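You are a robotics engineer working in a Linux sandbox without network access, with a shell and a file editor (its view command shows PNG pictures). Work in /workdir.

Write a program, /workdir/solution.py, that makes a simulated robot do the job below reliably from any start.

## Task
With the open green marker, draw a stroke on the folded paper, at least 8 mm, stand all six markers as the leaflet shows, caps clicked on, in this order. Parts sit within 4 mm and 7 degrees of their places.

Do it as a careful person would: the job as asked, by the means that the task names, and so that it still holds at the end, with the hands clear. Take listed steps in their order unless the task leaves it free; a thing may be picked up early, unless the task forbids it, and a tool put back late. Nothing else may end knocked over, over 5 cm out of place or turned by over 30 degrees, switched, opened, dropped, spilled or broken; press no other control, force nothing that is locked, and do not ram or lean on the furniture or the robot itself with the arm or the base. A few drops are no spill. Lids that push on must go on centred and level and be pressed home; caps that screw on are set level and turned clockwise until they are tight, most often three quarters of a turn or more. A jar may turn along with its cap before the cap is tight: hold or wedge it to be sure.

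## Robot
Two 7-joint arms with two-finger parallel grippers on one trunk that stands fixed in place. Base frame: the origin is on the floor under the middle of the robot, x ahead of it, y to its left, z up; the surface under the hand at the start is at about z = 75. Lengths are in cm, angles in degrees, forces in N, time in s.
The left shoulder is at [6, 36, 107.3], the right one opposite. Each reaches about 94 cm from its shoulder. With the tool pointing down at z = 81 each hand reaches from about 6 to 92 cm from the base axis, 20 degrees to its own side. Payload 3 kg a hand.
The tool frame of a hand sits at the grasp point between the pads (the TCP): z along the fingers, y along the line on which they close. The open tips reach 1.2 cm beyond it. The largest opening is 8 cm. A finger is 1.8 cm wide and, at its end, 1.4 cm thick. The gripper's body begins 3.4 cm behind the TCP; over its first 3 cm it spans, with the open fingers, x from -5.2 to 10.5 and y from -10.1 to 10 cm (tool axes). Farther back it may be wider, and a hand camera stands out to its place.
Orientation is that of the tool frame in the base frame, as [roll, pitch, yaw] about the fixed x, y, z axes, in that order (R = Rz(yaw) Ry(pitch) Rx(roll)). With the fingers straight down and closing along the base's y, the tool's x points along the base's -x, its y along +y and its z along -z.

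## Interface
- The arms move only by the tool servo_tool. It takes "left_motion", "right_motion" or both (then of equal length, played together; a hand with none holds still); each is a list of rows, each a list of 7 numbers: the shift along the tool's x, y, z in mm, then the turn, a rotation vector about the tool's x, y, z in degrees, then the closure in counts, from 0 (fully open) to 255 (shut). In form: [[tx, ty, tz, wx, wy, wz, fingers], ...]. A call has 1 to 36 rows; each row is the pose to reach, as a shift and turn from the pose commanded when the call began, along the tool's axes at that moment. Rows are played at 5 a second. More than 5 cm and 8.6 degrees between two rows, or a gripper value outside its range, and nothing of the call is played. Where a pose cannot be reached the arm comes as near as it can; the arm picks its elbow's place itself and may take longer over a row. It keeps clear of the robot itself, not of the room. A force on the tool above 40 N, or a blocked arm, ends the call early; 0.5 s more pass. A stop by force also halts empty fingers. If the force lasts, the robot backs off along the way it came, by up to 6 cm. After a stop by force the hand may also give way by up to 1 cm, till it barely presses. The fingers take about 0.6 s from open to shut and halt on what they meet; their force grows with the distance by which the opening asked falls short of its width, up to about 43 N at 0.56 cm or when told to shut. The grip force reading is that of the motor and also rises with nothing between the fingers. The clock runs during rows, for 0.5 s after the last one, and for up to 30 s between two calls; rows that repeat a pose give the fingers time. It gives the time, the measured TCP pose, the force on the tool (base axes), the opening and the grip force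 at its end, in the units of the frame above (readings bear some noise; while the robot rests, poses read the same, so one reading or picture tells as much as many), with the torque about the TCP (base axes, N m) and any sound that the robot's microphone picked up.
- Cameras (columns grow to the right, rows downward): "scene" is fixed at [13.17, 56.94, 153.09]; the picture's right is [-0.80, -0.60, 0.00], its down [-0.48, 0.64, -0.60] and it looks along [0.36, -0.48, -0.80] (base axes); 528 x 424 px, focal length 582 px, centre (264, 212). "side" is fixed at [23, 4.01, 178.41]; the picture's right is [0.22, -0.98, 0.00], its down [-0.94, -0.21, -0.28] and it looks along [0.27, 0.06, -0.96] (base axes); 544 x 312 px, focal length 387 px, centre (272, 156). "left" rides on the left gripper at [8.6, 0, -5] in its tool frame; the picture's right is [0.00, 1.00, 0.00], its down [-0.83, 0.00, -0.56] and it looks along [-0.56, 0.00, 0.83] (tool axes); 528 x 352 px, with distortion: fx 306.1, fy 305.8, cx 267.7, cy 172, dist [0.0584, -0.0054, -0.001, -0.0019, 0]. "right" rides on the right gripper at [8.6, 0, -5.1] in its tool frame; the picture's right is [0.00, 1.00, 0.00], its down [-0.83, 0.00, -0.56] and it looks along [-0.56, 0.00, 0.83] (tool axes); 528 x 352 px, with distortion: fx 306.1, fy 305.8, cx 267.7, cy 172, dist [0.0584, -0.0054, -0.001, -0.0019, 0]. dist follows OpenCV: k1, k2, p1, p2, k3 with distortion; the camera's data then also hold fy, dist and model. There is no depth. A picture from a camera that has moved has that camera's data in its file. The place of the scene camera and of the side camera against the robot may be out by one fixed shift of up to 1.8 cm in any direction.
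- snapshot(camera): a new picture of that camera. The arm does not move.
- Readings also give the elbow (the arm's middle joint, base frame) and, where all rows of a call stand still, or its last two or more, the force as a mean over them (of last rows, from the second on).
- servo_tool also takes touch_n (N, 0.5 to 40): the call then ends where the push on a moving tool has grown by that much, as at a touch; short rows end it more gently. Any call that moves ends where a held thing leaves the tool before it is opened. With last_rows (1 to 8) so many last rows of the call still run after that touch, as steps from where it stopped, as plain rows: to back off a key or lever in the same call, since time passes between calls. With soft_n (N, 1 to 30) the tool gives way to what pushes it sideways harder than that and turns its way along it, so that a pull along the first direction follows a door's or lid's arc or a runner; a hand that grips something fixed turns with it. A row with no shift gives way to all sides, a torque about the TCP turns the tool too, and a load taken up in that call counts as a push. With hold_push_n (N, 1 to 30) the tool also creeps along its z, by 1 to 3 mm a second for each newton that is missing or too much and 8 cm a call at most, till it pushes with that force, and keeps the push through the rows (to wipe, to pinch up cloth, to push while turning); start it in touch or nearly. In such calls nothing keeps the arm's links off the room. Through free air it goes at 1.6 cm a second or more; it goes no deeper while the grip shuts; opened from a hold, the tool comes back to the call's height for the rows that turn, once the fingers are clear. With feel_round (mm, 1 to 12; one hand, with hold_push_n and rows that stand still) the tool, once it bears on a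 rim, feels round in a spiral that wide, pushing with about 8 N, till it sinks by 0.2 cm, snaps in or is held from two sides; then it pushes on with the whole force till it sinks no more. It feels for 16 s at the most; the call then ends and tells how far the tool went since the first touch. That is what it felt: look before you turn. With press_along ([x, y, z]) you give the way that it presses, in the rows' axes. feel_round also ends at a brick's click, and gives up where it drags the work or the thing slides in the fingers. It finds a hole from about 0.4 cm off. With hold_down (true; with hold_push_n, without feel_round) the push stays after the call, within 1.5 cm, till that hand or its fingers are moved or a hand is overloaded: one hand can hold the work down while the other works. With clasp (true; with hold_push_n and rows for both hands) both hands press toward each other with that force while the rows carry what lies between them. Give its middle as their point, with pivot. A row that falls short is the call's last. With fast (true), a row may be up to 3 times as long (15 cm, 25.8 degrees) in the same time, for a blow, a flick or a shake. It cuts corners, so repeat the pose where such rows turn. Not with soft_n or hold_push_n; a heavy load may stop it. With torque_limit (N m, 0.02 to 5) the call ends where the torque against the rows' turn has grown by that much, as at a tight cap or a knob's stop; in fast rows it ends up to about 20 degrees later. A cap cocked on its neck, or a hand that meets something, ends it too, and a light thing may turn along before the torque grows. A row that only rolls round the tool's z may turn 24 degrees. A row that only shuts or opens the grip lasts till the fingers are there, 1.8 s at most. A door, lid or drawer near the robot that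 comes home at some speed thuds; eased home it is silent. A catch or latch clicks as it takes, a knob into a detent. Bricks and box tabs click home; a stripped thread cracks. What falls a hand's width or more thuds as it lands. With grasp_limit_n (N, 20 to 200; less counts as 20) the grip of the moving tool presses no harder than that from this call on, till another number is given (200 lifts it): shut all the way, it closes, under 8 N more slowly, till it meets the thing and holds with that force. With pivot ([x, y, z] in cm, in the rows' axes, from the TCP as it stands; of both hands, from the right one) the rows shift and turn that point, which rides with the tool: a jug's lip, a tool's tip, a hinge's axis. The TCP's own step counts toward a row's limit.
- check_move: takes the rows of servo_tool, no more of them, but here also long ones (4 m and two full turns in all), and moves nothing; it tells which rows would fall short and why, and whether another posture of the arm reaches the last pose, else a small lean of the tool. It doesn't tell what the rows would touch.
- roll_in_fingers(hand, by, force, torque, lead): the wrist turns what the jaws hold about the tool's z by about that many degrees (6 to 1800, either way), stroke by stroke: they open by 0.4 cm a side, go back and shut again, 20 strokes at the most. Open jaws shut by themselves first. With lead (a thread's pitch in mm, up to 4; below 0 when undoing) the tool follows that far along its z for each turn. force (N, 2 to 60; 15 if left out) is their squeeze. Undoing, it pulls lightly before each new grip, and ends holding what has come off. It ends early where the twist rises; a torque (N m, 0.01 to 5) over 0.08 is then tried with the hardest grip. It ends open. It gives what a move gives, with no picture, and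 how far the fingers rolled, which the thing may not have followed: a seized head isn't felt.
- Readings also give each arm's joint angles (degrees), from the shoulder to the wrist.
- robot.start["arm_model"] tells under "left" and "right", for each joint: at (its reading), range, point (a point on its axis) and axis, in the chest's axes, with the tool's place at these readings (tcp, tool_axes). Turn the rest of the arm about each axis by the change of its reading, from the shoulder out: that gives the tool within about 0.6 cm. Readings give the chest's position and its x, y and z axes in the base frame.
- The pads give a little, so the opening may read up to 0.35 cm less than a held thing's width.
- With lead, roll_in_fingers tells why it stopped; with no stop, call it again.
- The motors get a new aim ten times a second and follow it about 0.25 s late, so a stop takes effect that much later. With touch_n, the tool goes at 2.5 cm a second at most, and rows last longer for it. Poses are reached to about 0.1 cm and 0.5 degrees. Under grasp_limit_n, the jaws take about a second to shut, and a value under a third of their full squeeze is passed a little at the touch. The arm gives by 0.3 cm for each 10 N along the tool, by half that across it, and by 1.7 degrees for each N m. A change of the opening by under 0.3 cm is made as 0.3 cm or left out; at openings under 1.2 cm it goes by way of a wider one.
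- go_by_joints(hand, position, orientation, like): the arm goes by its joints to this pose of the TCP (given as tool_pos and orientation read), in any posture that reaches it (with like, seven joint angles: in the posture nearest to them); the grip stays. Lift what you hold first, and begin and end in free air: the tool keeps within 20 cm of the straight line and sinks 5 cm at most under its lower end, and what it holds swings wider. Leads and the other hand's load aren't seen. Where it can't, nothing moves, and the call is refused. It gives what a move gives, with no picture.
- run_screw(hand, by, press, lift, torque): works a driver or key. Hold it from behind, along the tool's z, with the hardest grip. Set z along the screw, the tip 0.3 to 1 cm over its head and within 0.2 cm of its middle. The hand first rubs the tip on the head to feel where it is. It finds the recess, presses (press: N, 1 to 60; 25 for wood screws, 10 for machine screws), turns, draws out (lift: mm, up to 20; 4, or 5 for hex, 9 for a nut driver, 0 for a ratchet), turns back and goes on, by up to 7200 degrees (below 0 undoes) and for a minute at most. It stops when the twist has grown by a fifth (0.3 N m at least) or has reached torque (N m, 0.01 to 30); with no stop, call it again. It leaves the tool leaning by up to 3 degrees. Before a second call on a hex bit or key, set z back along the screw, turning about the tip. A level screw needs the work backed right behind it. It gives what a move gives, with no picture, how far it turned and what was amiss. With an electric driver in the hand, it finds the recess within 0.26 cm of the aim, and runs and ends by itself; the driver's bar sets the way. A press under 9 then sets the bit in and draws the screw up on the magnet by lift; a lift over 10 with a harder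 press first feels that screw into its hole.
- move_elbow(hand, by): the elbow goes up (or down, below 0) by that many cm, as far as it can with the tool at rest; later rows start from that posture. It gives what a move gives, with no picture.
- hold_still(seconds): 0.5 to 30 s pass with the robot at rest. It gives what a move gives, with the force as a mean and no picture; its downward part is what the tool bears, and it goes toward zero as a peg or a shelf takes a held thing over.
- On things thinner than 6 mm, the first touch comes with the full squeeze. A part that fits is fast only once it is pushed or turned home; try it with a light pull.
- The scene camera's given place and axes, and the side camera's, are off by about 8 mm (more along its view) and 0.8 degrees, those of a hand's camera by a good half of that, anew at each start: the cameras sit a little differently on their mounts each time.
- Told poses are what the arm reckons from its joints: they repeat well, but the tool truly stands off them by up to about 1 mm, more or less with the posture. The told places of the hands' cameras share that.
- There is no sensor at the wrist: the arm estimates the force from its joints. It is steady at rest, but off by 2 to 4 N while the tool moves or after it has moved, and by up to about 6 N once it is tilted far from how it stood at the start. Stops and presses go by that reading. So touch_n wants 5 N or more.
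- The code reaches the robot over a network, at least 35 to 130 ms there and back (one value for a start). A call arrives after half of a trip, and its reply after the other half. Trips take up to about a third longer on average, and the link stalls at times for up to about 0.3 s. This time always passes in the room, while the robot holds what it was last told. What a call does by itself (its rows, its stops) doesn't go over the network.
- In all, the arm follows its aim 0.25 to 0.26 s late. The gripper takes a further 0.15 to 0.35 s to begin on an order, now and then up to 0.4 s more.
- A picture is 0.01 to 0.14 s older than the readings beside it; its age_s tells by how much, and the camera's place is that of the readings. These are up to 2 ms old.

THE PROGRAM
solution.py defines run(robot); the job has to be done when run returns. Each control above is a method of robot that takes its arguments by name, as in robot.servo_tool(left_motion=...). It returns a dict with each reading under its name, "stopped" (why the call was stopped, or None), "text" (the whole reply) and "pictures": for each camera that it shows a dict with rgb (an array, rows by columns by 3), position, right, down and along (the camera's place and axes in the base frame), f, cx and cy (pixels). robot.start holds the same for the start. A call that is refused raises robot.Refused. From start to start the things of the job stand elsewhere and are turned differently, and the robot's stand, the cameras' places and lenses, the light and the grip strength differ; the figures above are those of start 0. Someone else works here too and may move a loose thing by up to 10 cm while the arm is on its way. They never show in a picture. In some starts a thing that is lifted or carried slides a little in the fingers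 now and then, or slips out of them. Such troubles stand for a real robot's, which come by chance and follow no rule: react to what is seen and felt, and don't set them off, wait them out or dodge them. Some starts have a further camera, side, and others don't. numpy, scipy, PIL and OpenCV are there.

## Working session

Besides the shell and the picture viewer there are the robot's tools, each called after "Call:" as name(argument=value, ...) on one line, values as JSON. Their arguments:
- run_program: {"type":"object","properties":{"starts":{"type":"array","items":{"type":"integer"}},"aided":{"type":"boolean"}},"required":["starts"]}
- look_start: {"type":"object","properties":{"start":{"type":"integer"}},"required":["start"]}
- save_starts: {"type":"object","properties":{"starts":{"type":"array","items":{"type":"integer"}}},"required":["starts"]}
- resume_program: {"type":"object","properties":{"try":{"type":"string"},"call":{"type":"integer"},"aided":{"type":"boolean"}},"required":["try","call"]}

Start 0 reads:
t: 0.0
left_tool_pos: [51.07, 29.48, 111.99]
left_orientation: [180.0, 0.0, -180.0]
left_wrist_force: [0.0, 0.1, -0.1]
left_wrist_torque: [0.0, -0.01, 0.0]
left_gripper_width: 8.0
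left_grip_force: 0.1
left_joint angles: [2.7, -18.0, 5.0, 130.6, 1.7, 67.4, 6.8]
left_elbow: [3.99, 35.4, 139.91]
right_tool_pos: [57.36, -25.61, 107.42]
right_orientation: [180.0, -0.1, -180.0]
right_wrist_force: [0.0, 0.0, 0.0]
right_wrist_torque: [0.0, 0.0, 0.0]
right_gripper_width: 8.0
right_grip_force: 0.0
right_joint angles: [6.2, -4.0, 5.2, 122.8, 0.4, 61.3, 11.1]
right_elbow: [11.82, -34.59, 139.4]
chest position: [-0.0, 0.0, 107.32]
chest axes: [[1.0, -0.0002, 0.0], [0.0002, 1.0, 0.0], [0.0, 0.0, 1.0]]
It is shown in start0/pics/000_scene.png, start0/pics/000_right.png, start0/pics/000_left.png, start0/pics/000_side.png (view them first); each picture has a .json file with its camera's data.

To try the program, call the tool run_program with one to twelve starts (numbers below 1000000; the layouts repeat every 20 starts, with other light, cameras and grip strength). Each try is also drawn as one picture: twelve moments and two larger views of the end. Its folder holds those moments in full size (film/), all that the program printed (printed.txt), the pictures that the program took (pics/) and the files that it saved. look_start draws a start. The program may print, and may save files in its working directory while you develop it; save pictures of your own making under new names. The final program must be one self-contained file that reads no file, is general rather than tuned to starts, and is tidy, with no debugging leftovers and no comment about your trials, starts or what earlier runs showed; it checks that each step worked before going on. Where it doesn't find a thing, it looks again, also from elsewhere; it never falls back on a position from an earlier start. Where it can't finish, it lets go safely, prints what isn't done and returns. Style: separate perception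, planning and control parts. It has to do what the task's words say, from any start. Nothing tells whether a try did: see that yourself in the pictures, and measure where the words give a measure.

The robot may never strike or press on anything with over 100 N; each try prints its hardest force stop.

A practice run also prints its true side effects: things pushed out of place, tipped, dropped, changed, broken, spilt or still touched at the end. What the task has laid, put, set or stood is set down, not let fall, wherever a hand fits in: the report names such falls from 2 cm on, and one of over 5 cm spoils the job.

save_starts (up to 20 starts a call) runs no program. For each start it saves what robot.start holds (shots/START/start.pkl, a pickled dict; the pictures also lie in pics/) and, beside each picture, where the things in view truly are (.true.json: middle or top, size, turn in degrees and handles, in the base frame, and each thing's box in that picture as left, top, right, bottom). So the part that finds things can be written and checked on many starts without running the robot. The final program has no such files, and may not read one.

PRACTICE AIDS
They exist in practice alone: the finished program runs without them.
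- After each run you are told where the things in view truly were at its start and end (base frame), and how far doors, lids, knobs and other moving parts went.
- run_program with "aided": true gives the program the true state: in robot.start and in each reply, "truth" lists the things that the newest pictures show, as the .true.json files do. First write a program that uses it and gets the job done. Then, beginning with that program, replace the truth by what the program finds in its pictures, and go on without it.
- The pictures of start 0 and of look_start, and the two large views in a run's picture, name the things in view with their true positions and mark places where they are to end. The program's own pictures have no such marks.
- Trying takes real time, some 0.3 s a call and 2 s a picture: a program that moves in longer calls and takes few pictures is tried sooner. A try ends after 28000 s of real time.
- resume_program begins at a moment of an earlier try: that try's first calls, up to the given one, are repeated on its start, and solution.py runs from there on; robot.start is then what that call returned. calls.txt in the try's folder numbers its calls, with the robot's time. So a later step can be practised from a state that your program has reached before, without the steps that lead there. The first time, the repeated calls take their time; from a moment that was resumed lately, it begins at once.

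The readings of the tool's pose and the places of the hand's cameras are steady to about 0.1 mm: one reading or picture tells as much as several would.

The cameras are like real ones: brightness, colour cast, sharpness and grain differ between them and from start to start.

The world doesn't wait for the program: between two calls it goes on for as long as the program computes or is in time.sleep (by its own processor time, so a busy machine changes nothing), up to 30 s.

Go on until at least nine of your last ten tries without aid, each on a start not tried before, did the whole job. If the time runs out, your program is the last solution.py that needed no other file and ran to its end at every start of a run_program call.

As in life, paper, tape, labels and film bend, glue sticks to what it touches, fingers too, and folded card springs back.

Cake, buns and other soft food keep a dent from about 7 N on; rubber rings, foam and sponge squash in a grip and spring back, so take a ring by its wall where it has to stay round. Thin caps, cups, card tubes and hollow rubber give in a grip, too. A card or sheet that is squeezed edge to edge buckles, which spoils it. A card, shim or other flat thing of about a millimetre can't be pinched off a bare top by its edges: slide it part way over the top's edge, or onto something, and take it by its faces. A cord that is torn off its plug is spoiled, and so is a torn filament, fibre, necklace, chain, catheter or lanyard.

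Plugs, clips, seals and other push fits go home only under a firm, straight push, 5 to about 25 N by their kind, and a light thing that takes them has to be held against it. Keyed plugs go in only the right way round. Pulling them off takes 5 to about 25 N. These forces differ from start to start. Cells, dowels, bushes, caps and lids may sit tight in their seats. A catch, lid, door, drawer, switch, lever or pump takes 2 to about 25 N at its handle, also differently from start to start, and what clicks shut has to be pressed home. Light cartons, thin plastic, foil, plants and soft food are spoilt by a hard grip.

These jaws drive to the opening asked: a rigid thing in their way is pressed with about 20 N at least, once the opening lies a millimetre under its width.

```bash
cd /workdir; ls -laR . | head -50; cat start0/pics/*.json; nproc; free -g; python3 -c "import cv2,scipy,numpy;print(cv2.__version__,scipy.__version__,numpy.__version__)"; pip list 2>/dev/null
```

```text
.:
total 16
drwxr-xr-x  4 agent agent 4096 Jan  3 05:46 .
drwxr-xr-x 22 root  root  4096 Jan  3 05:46 ..
drwxr-xr-x  2 agent agent 4096 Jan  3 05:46 pics
drwxr-xr-x  3 agent agent 4096 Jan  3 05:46 start0

./pics:
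total 8
drwxr-xr-x 2 agent agent 4096 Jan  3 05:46 .
drwxr-xr-x 4 agent agent 4096 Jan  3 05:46 ..

./start0:
total 12
drwxr-xr-x 3 agent agent 4096 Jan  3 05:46 .
drwxr-xr-x 4 agent agent 4096 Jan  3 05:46 ..
drwxr-xr-x 2 agent agent 4096 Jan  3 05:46 pics

./start0/pics:
total 1032
drwxr-xr-x 2 agent agent   4096 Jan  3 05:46 .
drwxr-xr-x 3 agent agent   4096 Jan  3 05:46 ..
-rw-r--r-- 1 agent agent    273 Jan  1  1970 000_left.json
-rw-r--r-- 1 agent agent 256268 Jan  1  1970 000_left.png
-rw-r--r-- 1 agent agent    269 Jan  1  1970 000_right.json
-rw-r--r-- 1 agent agent 192984 Jan  1  1970 000_right.png
-rw-r--r-- 1 agent agent    195 Jan  1  1970 000_scene.json
-rw-r--r-- 1 agent agent 303797 Jan  1  1970 000_scene.png
-rw-r--r-- 1 agent agent    191 Jan  1  1970 000_side.json
-rw-r--r-- 1 agent agent 268723 Jan  1  1970 000_side.png
{"position": [42.41, 29.45, 117.04], "right": [0.0009, 1.0, 0.0003], "down": [0.8277, -0.0009, 0.5611], "along": [0.5611, -0.0002, -0.8277], "f": 306.1, "cx": 267.7, "cy": 172.0, "fy": 305.8, "dist": [0.0584, -0.0054, -0.001, -0.0019, 0], "model": "radial", "age_s": 0.106}{"position": [48.8, -25.43, 112.48], "right": [0.0013, 1.0, 0.0001], "down": [0.8285, -0.0011, 0.56], "along": [0.56, -0.0006, -0.8285], "f": 306.1, "cx": 267.7, "cy": 172.0, "fy": 305.8, "dist": [0.0584, -0.0054, -0.001, -0.0019, 0], "model": "radial", "age_s": 0.121}{"position": [13.17, 56.94, 153.09], "right": [-0.7986, -0.6019, 0.0], "down": [-0.48, 0.6368, -0.6034], "along": [0.3632, -0.4819, -0.7974], "f": 582.5, "cx": 264.0, "cy": 212.0, "age_s": 0.116}{"position": [23.0, 4.01, 178.41], "right": [0.2186, -0.9758, 0.0], "down": [-0.9371, -0.21, -0.2788], "along": [0.272, 0.0609, -0.9604], "f": 387.4, "cx": 272.0, "cy": 156.0, "age_s": 0.118}2
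               total        used        free      shared  buff/cache   available
Mem:               3           0           3           0           0           3
Swap:              0           0           0
4.12.0 1.16.1 2.3.5
```

View /workdir/start0/pics/000_scene.png

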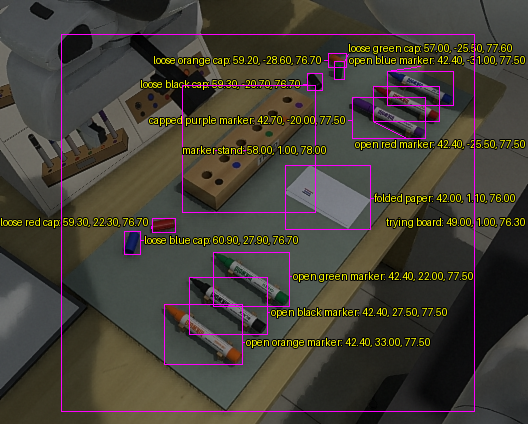

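View /workdir/start0/pics/000_right.png

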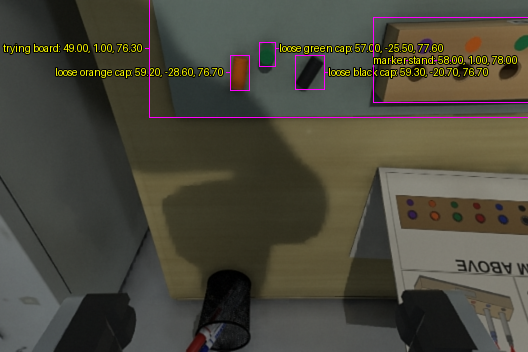

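View /workdir/start0/pics/000_left.png

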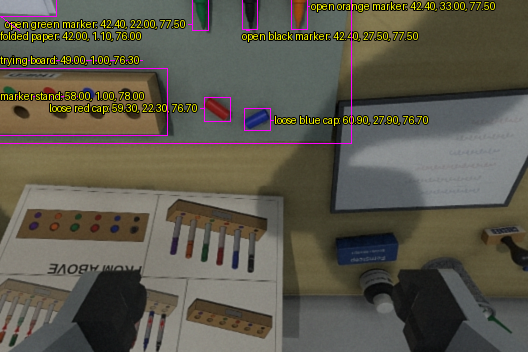

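View /workdir/start0/pics/000_side.png

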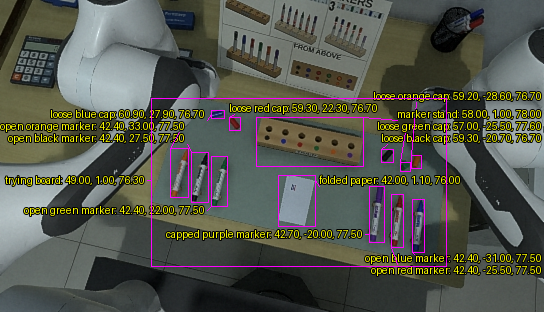

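Call:
save_starts(starts=[0,1,2,3,4,5,6,7,8,9,10,11,12,13,14,15,16,17,18,19])

```text
shots/0: start.pkl, pics/000_scene.true.json, pics/000_right.true.json, pics/000_left.true.json, pics/000_side.true.json
shots/1: start.pkl, pics/000_scene.true.json, pics/000_right.true.json, pics/000_left.true.json, pics/000_side.true.json
shots/2: start.pkl, pics/000_scene.true.json, pics/000_right.true.json, pics/000_left.true.json, pics/000_side.true.json
shots/3: start.pkl, pics/000_scene.true.json, pics/000_right.true.json, pics/000_left.true.json, pics/000_side.true.json
shots/4: start.pkl, pics/000_scene.true.json, pics/000_right.true.json, pics/000_left.true.json, pics/000_side.true.json
shots/5: start.pkl, pics/000_scene.true.json, pics/000_right.true.json, pics/000_left.true.json, pics/000_side.true.json
shots/6: start.pkl, pics/000_scene.true.json, pics/000_right.true.json, pics/000_left.true.json, pics/000_side.true.json
shots/7: start.pkl, pics/000_scene.true.json, pics/000_right.true.json, pics/000_left.true.json, pics/000_side.true.json
shots/8: start.pkl, pics/000_scene.true.json, pics/000_right.true.json, pics/000_left.true.json, pics/000_side.true.json
shots/9: start.pkl, pics/000_scene.true.json, pics/000_right.true.json, pics/000_left.true.json, pics/000_side.true.json
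shots/10: start.pkl, pics/000_scene.true.json, pics/000_right.true.json, pics/000_left.true.json, pics/000_side.true.json
shots/11: start.pkl, pics/000_scene.true.json, pics/000_right.true.json, pics/000_left.true.json, pics/000_side.true.json
shots/12: start.pkl, pics/000_scene.true.json, pics/000_right.true.json, pics/000_left.true.json, pics/000_side.true.json
shots/13: start.pkl, pics/000_scene.true.json, pics/000_right.true.json, pics/000_left.true.json, pics/000_side.true.json
shots/14: start.pkl, pics/000_scene.true.json, pics/000_right.true.json, pics/000_left.true.json, pics/000_side.true.json
shots/15: start.pkl, pics/000_scene.true.json, pics/000_right.true.json, pics/000_left.true.json, pics/000_side.true.json
shots/16: start.pkl, pics/000_scene.true.json, pics/000_right.true.json, pics/000_left.true.json, pics/000_side.true.json
shots/17: start.pkl, pics/000_scene.true.json, pics/000_right.true.json, pics/000_left.true.json, pics/000_side.true.json
shots/18: start.pkl, pics/000_scene.true.json, pics/000_right.true.json, pics/000_left.true.json, pics/000_side.true.json
shots/19: start.pkl, pics/000_scene.true.json, pics/000_right.true.json, pics/000_left.true.json, pics/000_side.true.json
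```

```bash
cd /workdir; ls -R shots | head -40; cat shots/0/pics/*scene.true.json; python3 -c "
import pickle
d=pickle.load(open('shots/0/start.pkl','rb'))
for k,v in d.items():
    if k=='pictures':
        for c,p in v.items(): print(c,{a:(b if a!='rgb' else b.shape) for a,b in p.items()})
    else: print(k,repr(v))
"
```

```text
shots:
0
1
10
11
12
13
14
15
16
17
18
19
2
3
4
5
6
7
8
9

shots/0:
pics
start.pkl

shots/0/pics:
000_left.json
000_left.png
000_left.true.json
000_right.json
000_right.png
000_right.true.json
000_scene.json
000_scene.png
000_scene.true.json
000_side.json
000_side.png
000_side.true.json

{"time_s": 0.0, "things": [{"name": "open green marker", "centre": [42.4, 22.0, 77.5], "size": [1.6, 1.6, 13.8], "yaw": -90.0, "tilt": 90, "foot_top_z": [76.7, 78.3], "box": [213, 252, 289, 306]}, {"name": "folded paper", "centre": [42.0, 1.1, 76.0], "corners": [[48.1, -2.7, 76.1], [48.1, 5.0, 75.9], [35.7, 4.7, 75.9], [35.7, -2.4, 76.1]], "top_z": 76.1, "own_corners": [[35.7, 4.7, 75.9], [35.7, -2.4, 76.1], [48.1, -2.7, 76.1], [48.1, 5.0, 75.9]], "lies_open": 0.4, "box": [285, 165, 370, 229]}, {"name": "open black marker", "centre": [42.4, 27.5, 77.5], "size": [1.6, 1.6, 13.8], "yaw": -90.0, "tilt": 90, "foot_top_z": [76.7, 78.3], "box": [189, 277, 267, 334]}, {"name": "open blue marker", "centre": [42.4, -31.0, 77.5], "size": [1.6, 1.6, 13.8], "yaw": -90.0, "tilt": 90, "foot_top_z": [76.7, 78.3], "box": [387, 71, 453, 105]}, {"name": "open red marker", "centre": [42.4, -25.5, 77.5], "size": [1.6, 1.6, 13.8], "yaw": -90.0, "tilt": 90, "foot_top_z": [76.7, 78.3], "box": [373, 86, 439, 121]}, {"name": "open orange marker", "centre": [42.4, 33.0, 77.5], "size": [1.6, 1.6, 13.8], "yaw": -90.0, "tilt": 90, "foot_top_z": [76.7, 78.3], "box": [164, 304, 242, 364]},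 {"name": "capped purple marker", "centre": [42.7, -20.0, 77.5], "size": [1.7, 1.7, 14.5], "yaw": -90.0, "tilt": 90, "foot_top_z": [76.7, 78.3], "box": [352, 97, 425, 138]}, {"name": "loose black cap", "centre": [59.3, -20.7, 76.7], "size": [1.7, 1.7, 3.4], "yaw": 59.0, "tilt": 90, "foot_top_z": [75.7, 77.7], "box": [307, 73, 322, 90]}, {"name": "loose blue cap", "centre": [60.9, 27.9, 76.7], "size": [1.7, 1.7, 3.4], "yaw": 30.0, "tilt": 90, "foot_top_z": [75.7, 77.7], "box": [124, 231, 140, 254]}, {"name": "loose red cap", "centre": [59.3, 22.3, 76.7], "size": [1.7, 1.7, 3.4], "yaw": -40.0, "tilt": 90, "foot_top_z": [75.7, 77.7], "box": [152, 218, 175, 232]}, {"name": "loose green cap", "centre": [57.0, -25.5, 77.6], "size": [1.7, 1.7, 3.4], "yaw": -90.0, "tilt": 0, "foot_top_z": [75.9, 79.3], "box": [334, 61, 344, 79]}, {"name": "loose orange cap", "centre": [59.2, -28.6, 76.7], "size": [1.7, 1.7, 3.4], "yaw": 79.0, "tilt": 90, "foot_top_z": [75.8, 77.7], "box": [328, 53, 346, 67]}, {"name": "marker stand", "centre": [58.0, 1.0, 78.0], "size": [28.0, 7.0, 4.2], "yaw": -90.0, "tilt": 0, "foot_top_z": [75.9, 80.1], "box": [182, 85, 315, 212]}, {"name": "trying board", "centre": [49.0, 1.0, 76.3], "size": [76.0, 32.0, 2.6], "yaw": -90.0, "tilt": 0, "foot_top_z": [75.0, 77.6], "box": [61, 34, 474, 411]}]}stopped None
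text 't: 0.0\nleft_tool_pos: [51.07, 29.48, 111.99]\nleft_orientation: [180.0, 0.0, -180.0]\nleft_wrist_force: [0.0, 0.1, -0.1]\nleft_wrist_torque: [0.0, -0.01, 0.0]\nleft_gripper_width: 8.0\nleft_grip_force: 0.1\nleft_joint angles: [2.7, -18.0, 5.0, 130.6, 1.7, 67.4, 6.8]\nleft_elbow: [3.99, 35.4, 139.91]\nright_tool_pos: [57.36, -25.61, 107.42]\nright_orientation: [180.0, -0.1, -180.0]\nright_wrist_force: [0.0, 0.0, 0.0]\nright_wrist_torque: [0.0, 0.0, 0.0]\nright_gripper_width: 8.0\nright_grip_force: 0.0\nright_joint angles: [6.2, -4.0, 5.2, 122.8, 0.4, 61.3, 11.1]\nright_elbow: [11.82, -34.59, 139.4]\nchest position: [-0.0, 0.0, 107.32]\nchest axes: [[1.0, -0.0002, 0.0], [0.0002, 1.0, 0.0], [0.0, 0.0, 1.0]]'
t 0.0
left_tool_pos [51.07, 29.48, 111.99]
left_orientation [180.0, 0.0, -180.0]
left_wrist_force [0.0, 0.1, -0.1]
left_wrist_torque [0.0, -0.01, 0.0]
left_gripper_width 8.0
left_grip_force 0.1
left_joint angles [2.7, -18.0, 5.0, 130.6, 1.7, 67.4, 6.8]
left_elbow [3.99, 35.4, 139.91]
right_tool_pos [57.36, -25.61, 107.42]
right_orientation [180.0, -0.1, -180.0]
right_wrist_force [0.0, 0.0, 0.0]
right_wrist_torque [0.0, 0.0, 0.0]
right_gripper_width 8.0
right_grip_force 0.0
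right_joint angles [6.2, -4.0, 5.2, 122.8, 0.4, 61.3, 11.1]
right_elbow [11.82, -34.59, 139.4]
chest position [-0.0, 0.0, 107.32]
chest axes [[1.0, -0.0002, 0.0], [0.0002, 1.0, 0.0], [0.0, 0.0, 1.0]]
scene {'position': array([ 13.17,  56.94, 153.09]), 'right': array([-0.7986, -0.6019,  0.    ]), 'down': array([-0.48  ,  0.6368, -0.6034]), 'along': array([ 0.3632, -0.4819, -0.7974]), 'f': 582.5, 'cx': 264.0, 'cy': 212.0, 'age_s': 0.116, 'rgb': (424, 528, 3)}
right {'position': array([ 48.8 , -25.43, 112.48]), 'right': array([1.3e-03, 1.0e+00, 1.0e-04]), 'down': array([ 0.8285, -0.0011,  0.56  ]), 'along': array([ 5.600e-01, -6.000e-04, -8.285e-01]), 'f': 306.1, 'cx': 267.7, 'cy': 172.0, 'fy': 305.8, 'dist': array([ 0.0584, -0.0054, -0.001 , -0.0019,  0.    ]), 'model': 'radial', 'age_s': 0.121, 'rgb': (352, 528, 3)}
left {'position': array([ 42.41,  29.45, 117.04]), 'right': array([9.e-04, 1.e+00, 3.e-04]), 'down': array([ 0.8277, -0.0009,  0.5611]), 'along': array([ 5.611e-01, -2.000e-04, -8.277e-01]), 'f': 306.1, 'cx': 267.7, 'cy': 172.0, 'fy': 305.8, 'dist': array([ 0.0584, -0.0054, -0.001 , -0.0019,  0.    ]), 'model': 'radial', 'age_s': 0.106, 'rgb': (352, 528, 3)}
side {'position': array([ 23.  ,   4.01, 178.41]), 'right': array([ 0.2186, -0.9758,  0.    ]), 'down': array([-0.9371, -0.21  , -0.2788]), 'along': array([ 0.272 ,  0.0609, -0.9604]), 'f': 387.4, 'cx': 272.0, 'cy': 156.0, 'age_s': 0.118, 'rgb': (312, 544, 3)}
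arm_model {'left': {'at': [2.74, -17.97, 4.97, 130.56, 1.67, 67.38, 6.82], 'range': [[-164.0, 164.0], [-99.0, 99.0], [-164.0, 164.0], [6.0, 174.0], [-164.0, 164.0], [-33.0, 179.0], [-209.0, 119.0]], 'point': [[6.0, 36.0, 0.0], [6.0, 36.0, 0.0], [-3.74, 36.47, 30.06], [4.04, 35.38, 32.59], [42.35, 30.55, 25.42], [42.35, 30.55, 25.42], [51.08, 29.5, 14.71]], 'axis': [[0.0, 0.0, -1.0], [0.0478, 0.9989, 0.0], [0.3082, -0.0147, -0.9512], [0.1299, 0.9912, 0.0267], [-0.9163, 0.1097, 0.3851], [0.1189, 0.9929, -0.0001], [0.0005, 0.0001, 1.0]], 'slides': [False, False, False, False, False, False, False], 'tcp': [51.08, 29.5, 4.71], 'tool_axes': [[-1.0, 0.0001, 0.0005], [0.0001, 1.0, -0.0001], [-0.0005, -0.0001, -1.0]]}, 'right': {'at': [6.18, -4.05, 5.17, 122.82, 0.43, 61.31, 11.15], 'range': [[-164.0, 164.0], [-99.0, 99.0], [-164.0, 164.0], [6.0, 174.0], [-164.0, 164.0], [-33.0, 179.0], [-209.0, 119.0]], 'point': [[6.0, -36.0, 0.0], [6.0, -36.0, 0.0], [3.78, -36.24, 31.52], [11.85, -34.62, 32.1], [48.76, -27.29, 20.84], [48.76, -27.29, 20.84], [57.37, -25.59, 10.12]], 'axis': [[0.0, 0.0, 1.0], [-0.1076, 0.9942, 0.0], [-0.0702, -0.0076, 0.9975], [-0.1966, 0.9805, -0.0064], [0.8599, 0.1693, -0.4816], [-0.1931, 0.9812, 0.0003], [-0.0018, -0.0001, -1.0]], 'slides': [False, False, False, False, False, False, False], 'tcp': [57.36, -25.59, 0.12], 'tool_axes': [[-1.0, 0.0003, 0.0018], [0.0003, 1.0, -0.0001], [-0.0018, -0.0001, -1.0]]}}
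```

```bash
cd /workdir; cat > tt.py <<'E'
import json,glob,pickle
for s in range(20):
    T={}
    for f in glob.glob(f'shots/{s}/pics/*.true.json'):
        for t in json.load(open(f))['things']: T[t['name']]=t
    d=pickle.load(open(f'shots/{s}/start.pkl','rb'))
    print('==',s,d['left_tool_pos'],d['right_tool_pos'],d['chest position'],d['chest axes'][0],list(d['pictures']), d['pictures']['left']['f'])
    for n in sorted(T):
        t=T[n]; print('  ',n,{k:v for k,v in t.items() if k not in('name','box','own_corners')})
E
python3 tt.py | sed "s/'//g" | cut -c1-170 | head -120
python3 -c "
from PIL import Image
for c in ['scene','side']:
  ims=[Image.open(f'shots/{s}/pics/000_{c}.png') for s in range(20)]
  print([i.size for i in ims])
  w,h=ims[0].size
  for k in range(2):
    M=Image.new('RGB',(w*3,h*4))
    for i,im in enumerate(ims[k*10:k*10+10]): M.paste(im,((i%3)*w,(i//3)*h))
    M.save(f'/tmp/{c}{k}.png')
"
```

```text
== 0 [51.07, 29.48, 111.99] [57.36, -25.61, 107.42] [-0.0, 0.0, 107.32] [1.0, -0.0002, 0.0] [scene, right, left, side] 306.1
   capped purple marker {centre: [42.7, -20.0, 77.5], size: [1.7, 1.7, 14.5], yaw: -90.0, tilt: 90, foot_top_z: [76.7, 78.3]}
   folded paper {centre: [42.0, 1.1, 76.0], corners: [[48.1, -2.7, 76.1], [48.1, 5.0, 75.9], [35.7, 4.7, 75.9], [35.7, -2.4, 76.1]], top_z: 76.1, lies_open: 0.4}
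   loose black cap {centre: [59.3, -20.7, 76.7], size: [1.7, 1.7, 3.4], yaw: 59.0, tilt: 90, foot_top_z: [75.7, 77.7]}
   loose blue cap {centre: [60.9, 27.9, 76.7], size: [1.7, 1.7, 3.4], yaw: 30.0, tilt: 90, foot_top_z: [75.7, 77.7]}
   loose green cap {centre: [57.0, -25.5, 77.6], size: [1.7, 1.7, 3.4], yaw: -90.0, tilt: 0, foot_top_z: [75.9, 79.3]}
   loose orange cap {centre: [59.2, -28.6, 76.7], size: [1.7, 1.7, 3.4], yaw: 79.0, tilt: 90, foot_top_z: [75.8, 77.7]}
   loose red cap {centre: [59.3, 22.3, 76.7], size: [1.7, 1.7, 3.4], yaw: -40.0, tilt: 90, foot_top_z: [75.7, 77.7]}
   marker stand {centre: [58.0, 1.0, 78.0], size: [28.0, 7.0, 4.2], yaw: -90.0, tilt: 0, foot_top_z: [75.9, 80.1]}
   open black marker {centre: [42.4, 27.5, 77.5], size: [1.6, 1.6, 13.8], yaw: -90.0, tilt: 90, foot_top_z: [76.7, 78.3]}
   open blue marker {centre: [42.4, -31.0, 77.5], size: [1.6, 1.6, 13.8], yaw: -90.0, tilt: 90, foot_top_z: [76.7, 78.3]}
   open green marker {centre: [42.4, 22.0, 77.5], size: [1.6, 1.6, 13.8], yaw: -90.0, tilt: 90, foot_top_z: [76.7, 78.3]}
   open orange marker {centre: [42.4, 33.0, 77.5], size: [1.6, 1.6, 13.8], yaw: -90.0, tilt: 90, foot_top_z: [76.7, 78.3]}
   open red marker {centre: [42.4, -25.5, 77.5], size: [1.6, 1.6, 13.8], yaw: -90.0, tilt: 90, foot_top_z: [76.7, 78.3]}
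   trying board {centre: [49.0, 1.0, 76.3], size: [76.0, 32.0, 2.6], yaw: -90.0, tilt: 0, foot_top_z: [75.0, 77.6]}
== 1 [65.11, 22.18, 104.15] [51.24, -31.94, 103.47] [0.01, 0.0, 107.31] [1.0, -0.0002, 0.0] [scene, right, left, side] 306.1
   capped purple marker {centre: [42.7, -30.0, 77.5], size: [1.7, 1.7, 14.5], yaw: -90.0, tilt: 90, foot_top_z: [76.7, 78.3]}
   folded paper {centre: [42.0, -8.9, 76.0], corners: [[48.1, -12.7, 76.1], [48.1, -5.0, 75.9], [35.7, -5.3, 75.9], [35.7, -12.4, 76.1]], top_z: 76.1, lies_open: 0.4}
   loose black cap {centre: [47.9, -27.1, 76.7], size: [1.7, 1.7, 3.4], yaw: -78.0, tilt: 90, foot_top_z: [75.8, 77.7]}
   loose blue cap {centre: [56.7, 24.1, 76.7], size: [1.7, 1.7, 3.4], yaw: -30.0, tilt: 90, foot_top_z: [75.7, 77.7]}
   loose green cap {centre: [55.2, -32.1, 76.7], size: [1.7, 1.7, 3.4], yaw: -4.0, tilt: 90, foot_top_z: [75.7, 77.7]}
   loose orange cap {centre: [57.7, -43.5, 76.7], size: [1.7, 1.7, 3.4], yaw: -15.0, tilt: 90, foot_top_z: [75.6, 77.8]}
   loose red cap {centre: [59.7, 11.8, 76.7], size: [1.7, 1.7, 3.4], yaw: -18.0, tilt: 90, foot_top_z: [75.7, 77.7]}
   marker stand {centre: [58.0, -9.0, 78.0], size: [28.0, 7.0, 4.2], yaw: -90.0, tilt: 0, foot_top_z: [75.9, 80.1]}
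   marker stand leaflet {centre: [79.6, -2.1, 88.3], size: [42.0, 19.3, 26.5], yaw: -93.0, tilt: 0, foot_top_z: [75.0, 101.5]}
   open black marker {centre: [42.4, 17.5, 77.5], size: [1.6, 1.6, 13.8], yaw: -90.0, tilt: 90, foot_top_z: [76.7, 78.3]}
   open blue marker {centre: [42.4, -41.0, 77.5], size: [1.6, 1.6, 13.8], yaw: -90.0, tilt: 90, foot_top_z: [76.7, 78.3]}
   open green marker {centre: [42.4, 12.0, 77.5], size: [1.6, 1.6, 13.8], yaw: -90.0, tilt: 90, foot_top_z: [76.7, 78.3]}
   open orange marker {centre: [42.4, 23.0, 77.5], size: [1.6, 1.6, 13.8], yaw: -90.0, tilt: 90, foot_top_z: [76.7, 78.3]}
   open red marker {centre: [42.4, -35.5, 77.5], size: [1.6, 1.6, 13.8], yaw: -90.0, tilt: 90, foot_top_z: [76.7, 78.3]}
   small whiteboard {centre: [68.5, 45.0, 75.4], size: [30.0, 21.0, 0.8], yaw: -87.0, tilt: 0, foot_top_z: [75.0, 75.7]}
   trying board {centre: [49.0, -9.0, 76.3], size: [76.0, 32.0, 2.6], yaw: -90.0, tilt: 0, foot_top_z: [75.0, 77.6]}
== 2 [57.08, 24.2, 109.17] [62.8, -21.39, 107.11] [-0.01, 0.01, 107.31] [1.0, 0.0, 0.0] [scene, right, left, side] 306.1
   capped purple marker {centre: [42.8, -25.0, 77.5], size: [1.7, 1.7, 14.5], yaw: -90.0, tilt: 90, foot_top_z: [76.7, 78.3]}
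   folded paper {centre: [42.0, -3.9, 76.0], corners: [[48.1, -7.7, 76.1], [48.1, 0.0, 75.9], [35.7, -0.3, 75.9], [35.7, -7.4, 76.1]], top_z: 76.1, lies_open: 0.4}
   loose black cap {centre: [51.3, -20.1, 76.7], size: [1.7, 1.7, 3.4], yaw: -2.0, tilt: 90, foot_top_z: [75.7, 77.7]}
   loose blue cap {centre: [61.1, 24.4, 76.7], size: [1.7, 1.7, 3.4], yaw: -20.0, tilt: 90, foot_top_z: [75.7, 77.7]}
   loose green cap {centre: [59.6, -31.9, 76.7], size: [1.7, 1.7, 3.4], yaw: 13.0, tilt: 90, foot_top_z: [75.7, 77.7]}
   loose orange cap {centre: [47.8, -39.6, 76.7], size: [1.7, 1.7, 3.4], yaw: -84.0, tilt: 90, foot_top_z: [75.7, 77.7]}
   loose red cap {centre: [54.8, 16.1, 76.7], size: [1.7, 1.7, 3.4], yaw: -14.0, tilt: 90, foot_top_z: [75.7, 77.7]}
   marker stand {centre: [58.0, -4.0, 78.0], size: [28.0, 7.0, 4.2], yaw: -90.0, tilt: 0, foot_top_z: [75.9, 80.1]}
   marker stand leaflet {centre: [78.6, 4.0, 88.3], size: [42.0, 19.3, 26.5], yaw: -84.0, tilt: 0, foot_top_z: [75.0, 101.5]}
   open black marker {centre: [42.4, 22.5, 77.5], size: [1.6, 1.6, 13.8], yaw: -90.0, tilt: 90, foot_top_z: [76.7, 78.3]}
   open blue marker {centre: [42.4, -36.0, 77.5], size: [1.6, 1.6, 13.8], yaw: -90.0, tilt: 90, foot_top_z: [76.7, 78.3]}
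   open green marker {centre: [42.4, 17.0, 77.5], size: [1.6, 1.6, 13.8], yaw: -90.0, tilt: 90, foot_top_z: [76.7, 78.3]}
   open orange marker {centre: [42.4, 28.0, 77.5], size: [1.6, 1.6, 13.8], yaw: -90.0, tilt: 90, foot_top_z: [76.7, 78.3]}
   open red marker {centre: [42.4, -30.5, 77.5], size: [1.6, 1.6, 13.8], yaw: -90.0, tilt: 90, foot_top_z: [76.7, 78.3]}
   small whiteboard {centre: [68.5, 50.0, 75.4], size: [30.0, 21.0, 0.8], yaw: -87.0, tilt: 0, foot_top_z: [75.0, 75.7]}
   trying board {centre: [49.0, -4.0, 76.3], size: [76.0, 32.0, 2.6], yaw: -90.0, tilt: 0, foot_top_z: [75.0, 77.6]}
== 3 [40.75, 5.1, 109.68] [47.6, -30.97, 108.13] [0.02, 0.01, 107.31] [1.0, -0.0002, 0.0] [scene, right, left, side] 306.1
   capped purple marker {centre: [47.7, -35.0, 77.5], size: [1.7, 1.7, 14.5], yaw: -90.0, tilt: 90, foot_top_z: [76.7, 78.3]}
   folded paper {centre: [47.0, -13.9, 76.0], corners: [[53.1, -17.7, 76.1], [53.1, -10.0, 75.9], [40.7, -10.3, 75.9], [40.7, -17.4, 76.1]], top_z: 76.1, lies_open: 0.4}
   loose black cap {centre: [58.8, -34.3, 76.7], size: [1.7, 1.7, 3.4], yaw: 14.0, tilt: 90, foot_top_z: [75.7, 77.7]}
   loose blue cap {centre: [60.0, 12.8, 76.7], size: [1.7, 1.7, 3.4], yaw: 33.0, tilt: 90, foot_top_z: [75.7, 77.7]}
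   loose green cap {centre: [58.6, -43.6, 76.7], size: [1.7, 1.7, 3.4], yaw: 20.0, tilt: 90, foot_top_z: [75.8, 77.7]}
   loose orange cap {centre: [60.9, -48.5, 76.7], size: [1.7, 1.7, 3.4], yaw: 62.0, tilt: 90, foot_top_z: [75.7, 77.7]}
   loose red cap {centre: [65.9, 7.5, 76.7], size: [1.7, 1.7, 3.4], yaw: 87.0, tilt: 90, foot_top_z: [75.8, 77.7]}
   marker stand {centre: [63.0, -14.0, 78.0], size: [28.0, 7.0, 4.2], yaw: -90.0, tilt: 0, foot_top_z: [75.9, 80.1]}
   open black marker {centre: [47.4, 12.5, 77.5], size: [1.6, 1.6, 13.8], yaw: -90.0, tilt: 90, foot_top_z: [76.7, 78.3]}
   open blue marker {centre: [47.4, -46.0, 77.5], size: [1.6, 1.6, 13.8], yaw: -90.0, tilt: 90, foot_top_z: [76.7, 78.3]}
   open green marker {centre: [47.4, 7.0, 77.5], size: [1.6, 1.6, 13.8], yaw: -90.0, tilt: 90, foot_top_z: [76.7, 78.3]}
   open orange marker {centre: [47.4, 18.0, 77.5], size: [1.6, 1.6, 13.8], yaw: -90.0, tilt: 90, foot_top_z: [76.7, 78.3]}
   open red marker {centre: [47.4, -40.5, 77.5], size: [1.6, 1.6, 13.8], yaw: -90.0, tilt: 90, foot_top_z: [76.7, 78.3]}
   trying board {centre: [54.0, -14.0, 76.3], size: [76.0, 32.0, 2.6], yaw: -90.0, tilt: 0, foot_top_z: [75.0, 77.6]}
== 4 [62.42, 18.12, 105.01] [49.84, -26.94, 108.9] [-0.01, -0.01, 107.29] [1.0, -0.0002, 0.0] [scene, right, left, side] 306.1
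   capped purple marker {centre: [57.7, -25.0, 77.5], size: [1.7, 1.7, 14.5], yaw: -90.0, tilt: 90, foot_top_z: [76.7, 78.3]}
   folded paper {centre: [57.0, -3.9, 76.0], corners: [[63.1, -7.7, 76.1], [63.1, -0.1, 75.9], [50.7, -0.3, 75.9], [50.7, -7.4, 76.1]], top_z: 76.1, lies_open: 0.4}
   loose black cap {centre: [68.3, -28.9, 76.7], size: [1.7, 1.7, 3.4], yaw: -82.0, tilt: 90, foot_top_z: [75.6, 77.8]}
   loose blue cap {centre: [69.5, 20.2, 76.7], size: [1.7, 1.7, 3.4], yaw: 47.0, tilt: 90, foot_top_z: [75.7, 77.7]}
   loose green cap {centre: [66.6, -34.0, 76.7], size: [1.7, 1.7, 3.4], yaw: -83.0, tilt: 90, foot_top_z: [75.8, 77.7]}
   loose orange cap {centre: [75.6, -39.0, 76.7], size: [1.7, 1.7, 3.4], yaw: -21.0, tilt: 90, foot_top_z: [75.6, 77.8]}
   loose red cap {centre: [70.4, 12.4, 76.7], size: [1.7, 1.7, 3.4], yaw: -21.0, tilt: 90, foot_top_z: [75.7, 77.7]}
   marker stand {centre: [73.0, -4.0, 78.0], size: [28.0, 7.0, 4.2], yaw: -90.0, tilt: 0, foot_top_z: [75.9, 80.1]}
   marker stand leaflet {centre: [95.4, 7.5, 88.3], size: [42.0, 19.3, 26.5], yaw: -84.0, tilt: 0, foot_top_z: [75.0, 101.5]}
   open black marker {centre: [57.4, 22.5, 77.5], size: [1.6, 1.6, 13.8], yaw: -90.0, tilt: 90, foot_top_z: [76.7, 78.3]}
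   open blue marker {centre: [57.4, -36.0, 77.5], size: [1.6, 1.6, 13.8], yaw: -90.0, tilt: 90, foot_top_z: [76.7, 78.3]}
   open green marker {centre: [57.4, 17.0, 77.5], size: [1.6, 1.6, 13.8], yaw: -90.0, tilt: 90, foot_top_z: [76.7, 78.3]}
   open orange marker {centre: [57.4, 28.0, 77.5], size: [1.6, 1.6, 13.8], yaw: -90.0, tilt: 90, foot_top_z: [76.7, 78.3]}
   open red marker {centre: [57.4, -30.5, 77.5], size: [1.6, 1.6, 13.8], yaw: -90.0, tilt: 90, foot_top_z: [76.7, 78.3]}
   trying board {centre: [64.0, -4.0, 76.3], size: [76.0, 32.0, 2.6], yaw: -90.0, tilt: 0, foot_top_z: [75.0, 77.6]}
== 5 [49.57, 20.96, 102.16] [63.09, -28.66, 104.56] [0.01, -0.01, 107.29] [1.0, 0.0, 0.0] [scene, right, left, side] 306.1
   capped purple marker {centre: [52.8, -20.0, 77.5], size: [1.7, 1.7, 14.5], yaw: -90.0, tilt: 90, foot_top_z: [76.7, 78.3]}
   folded paper {centre: [52.0, 1.1, 76.0], corners: [[58.1, -2.7, 76.1], [58.1, 5.0, 75.9], [45.7, 4.7, 75.9], [45.7, -2.4, 76.1]], top_z: 76.1, lies_open: 0.4}
   loose black cap {centre: [67.3, -18.2, 76.7], size: [1.7, 1.7, 3.4], yaw: 1.0, tilt: 90, foot_top_z: [75.7, 77.7]}
   loose blue cap {centre: [67.0, 30.5, 77.6], size: [1.7, 1.7, 3.4], yaw: -90.0, tilt: 0, foot_top_z: [75.9, 79.3]}
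   loose green cap {centre: [67.0, -25.5, 77.6], size: [1.7, 1.7, 3.4], yaw: -90.0, tilt: 0, foot_top_z: [75.9, 79.3]}
   loose orange cap {centre: [62.3, -29.0, 76.7], size: [1.7, 1.7, 3.4], yaw: 40.0, tilt: 90, foot_top_z: [75.7, 77.7]}
   loose red cap {centre: [71.2, 24.1, 76.7], size: [1.7, 1.7, 3.4], yaw: -72.0, tilt: 90, foot_top_z: [75.7, 77.7]}
   marker stand {centre: [68.0, 1.0, 78.0], size: [28.0, 7.0, 4.2], yaw: -90.0, tilt: 0, foot_top_z: [75.9, 80.1]}
   open black marker {centre: [52.4, 27.5, 77.5], size: [1.6, 1.6, 13.8], yaw: -90.0, tilt: 90, foot_top_z: [76.7, 78.3]}
   open blue marker {centre: [52.4, -31.0, 77.5], size: [1.6, 1.6, 13.8], yaw: -90.0, tilt: 90, foot_top_z: [76.7, 78.3]}
   open green marker {centre: [52.4, 22.0, 77.5], size: [1.6, 1.6, 13.8], yaw: -90.0, tilt: 90, foot_top_z: [76.7, 78.3]}
   open orange marker {centre: [52.4, 33.0, 77.5], size: [1.6, 1.6, 13.8], yaw: -90.0, tilt: 90, foot_top_z: [76.7, 78.3]}
   open red marker {centre: [52.4, -25.5, 77.5], size: [1.6, 1.6, 13.8], yaw: -90.0, tilt: 90, foot_top_z: [76.7, 78.3]}
   trying board {centre: [59.0, 1.0, 76.3], size: [76.0, 32.0, 2.6], yaw: -90.0, tilt: 0, foot_top_z: [75.0, 77.6]}
== 6 [57.21, 25.87, 111.35] [64.99, -23.62, 107.25] [-0.0, 0.01, 107.31] [1.0, -0.0002, 0.0] [scene, right, left, side] 306.1
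   capped purple marker {centre: [42.7, -20.0, 77.5], size: [1.7, 1.7, 14.5], yaw: -90.0, tilt: 90, foot_top_z: [76.7, 78.3]}
   folded paper {centre: [42.0, 1.1, 76.0], corners: [[48.1, -2.7, 76.1], [48.1, 5.0, 75.9], [35.7, 4.7, 75.9], [35.7, -2.4, 76.1]], top_z: 76.1, lies_open: 0.4}
   loose black cap {centre: [50.8, -15.0, 76.7], size: [1.7, 1.7, 3.4], yaw: 82.0, tilt: 90, foot_top_z: [75.7, 77.7]}
   loose blue cap {centre: [55.9, 34.3, 76.7], size: [1.7, 1.7, 3.4], yaw: -58.0, tilt: 90, foot_top_z: [75.7, 77.7]}
   loose green cap {centre: [59.7, -27.7, 76.7], size: [1.7, 1.7, 3.4], yaw: -91.0, tilt: 90, foot_top_z: [75.7, 77.7]}
   loose orange cap {centre: [52.0, -32.3, 76.7], size: [1.7, 1.7, 3.4], yaw: -16.0, tilt: 90, foot_top_z: [75.7, 77.7]}
   loose red cap {centre: [57.8, 20.8, 76.7], size: [1.7, 1.7, 3.4], yaw: -22.0, tilt: 90, foot_top_z: [75.8, 77.7]}
   marker cap {centre: [99.9, -37.1, 86.6], size: [1.6, 1.7, 3.4], yaw: 28.0, tilt: 33, foot_top_z: [84.5, 88.6]}
   marker stand {centre: [58.0, 1.0, 78.0], size: [28.0, 7.0, 4.2], yaw: -90.0, tilt: 0, foot_top_z: [75.9, 80.1]}
   marker stand leaflet {centre: [78.7, 13.3, 88.3], size: [42.0, 19.3, 26.5], yaw: -85.0, tilt: 0, foot_top_z: [75.0, 101.5]}
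   open black marker {centre: [42.4, 27.5, 77.5], size: [1.6, 1.6, 13.8], yaw: -90.0, tilt: 90, foot_top_z: [76.7, 78.3]}
   open blue marker {centre: [42.4, -31.0, 77.5], size: [1.6, 1.6, 13.8], yaw: -90.0, tilt: 90, foot_top_z: [76.7, 78.3]}
   open green marker {centre: [42.4, 22.0, 77.5], size: [1.6, 1.6, 13.8], yaw: -90.0, tilt: 90, foot_top_z: [76.7, 78.3]}
   open orange marker {centre: [42.4, 33.0, 77.5], size: [1.6, 1.6, 13.8], yaw: -90.0, tilt: 90, foot_top_z: [76.7, 78.3]}
   open red marker {centre: [42.4, -25.5, 77.5], size: [1.6, 1.6, 13.8], yaw: -90.0, tilt: 90, foot_top_z: [76.7, 78.3]}
== 7 [48.56, 32.2, 102.8] [68.3, -13.48, 112.01] [-0.01, -0.01, 107.31] [1.0, -0.0002, 0.0] [scene, right, left, side] 306.1
   capped purple marker {centre: [52.7, -15.0, 77.5], size: [1.7, 1.7, 14.5], yaw: -90.0, tilt: 90, foot_top_z: [76.7, 78.3]}
   folded paper {centre: [52.0, 6.1, 76.0], corners: [[58.1, 2.3, 76.1], [58.1, 10.0, 75.9], [45.7, 9.7, 75.9], [45.7, 2.6, 76.1]], top_z: 76.1, lies_open: 0.4}
   loose black cap {centre: [59.3, -9.8, 76.7], size: [1.7, 1.7, 3.4], yaw: -17.0, tilt: 90, foot_top_z: [75.8, 77.7]}
   loose blue cap {centre: [71.1, 34.1, 76.7], size: [1.7, 1.7, 3.4], yaw: -81.0, tilt: 90, foot_top_z: [75.7, 77.7]}
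   loose green cap {centre: [63.8, -20.4, 76.7], size: [1.7, 1.7, 3.4], yaw: 20.0, tilt: 90, foot_top_z: [75.8, 77.7]}
   loose orange cap {centre: [67.4, -23.1, 76.7], size: [1.7, 1.7, 3.4], yaw: 8.0, tilt: 90, foot_top_z: [75.7, 77.7]}
   loose red cap {centre: [70.2, 24.8, 76.7], size: [1.7, 1.7, 3.4], yaw: -48.0, tilt: 90, foot_top_z: [75.7, 77.7]}
   marker stand {centre: [68.0, 6.0, 78.0], size: [28.0, 7.0, 4.2], yaw: -90.0, tilt: 0, foot_top_z: [75.9, 80.1]}
[(528, 424), (528, 424), (528, 424), (528, 424), (528, 424), (528, 424), (528, 424), (528, 424), (528, 424), (528, 424), (528, 424), (528, 424), (528, 424), (528, 424), (528, 424), (528, 424), (528, 424), (528, 424), (528, 424), (528, 424)]
[(544, 312), (544, 312), (544, 312), (544, 312), (544, 312), (544, 312), (544, 312), (544, 312), (544, 312), (544, 312), (544, 312), (544, 312), (544, 312), (544, 312), (544, 312), (544, 312), (544, 312), (544, 312), (544, 312), (544, 312)]Traceback (most recent call last):
  File "/workdir/tt.py", line 9, in <module>
    t=T[n]; print('  ',n,{k:v for k,v in t.items() if k not in('name','box','own_corners')})
            ~~~~~^^^^^^^^^^^^^^^^^^^^^^^^^^^^^^^^^^^^^^^^^^^^^^^^^^^^^^^^^^^^^^^^^^^^^^^^^^^
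BrokenPipeError: [Errno 32] Broken pipe
```

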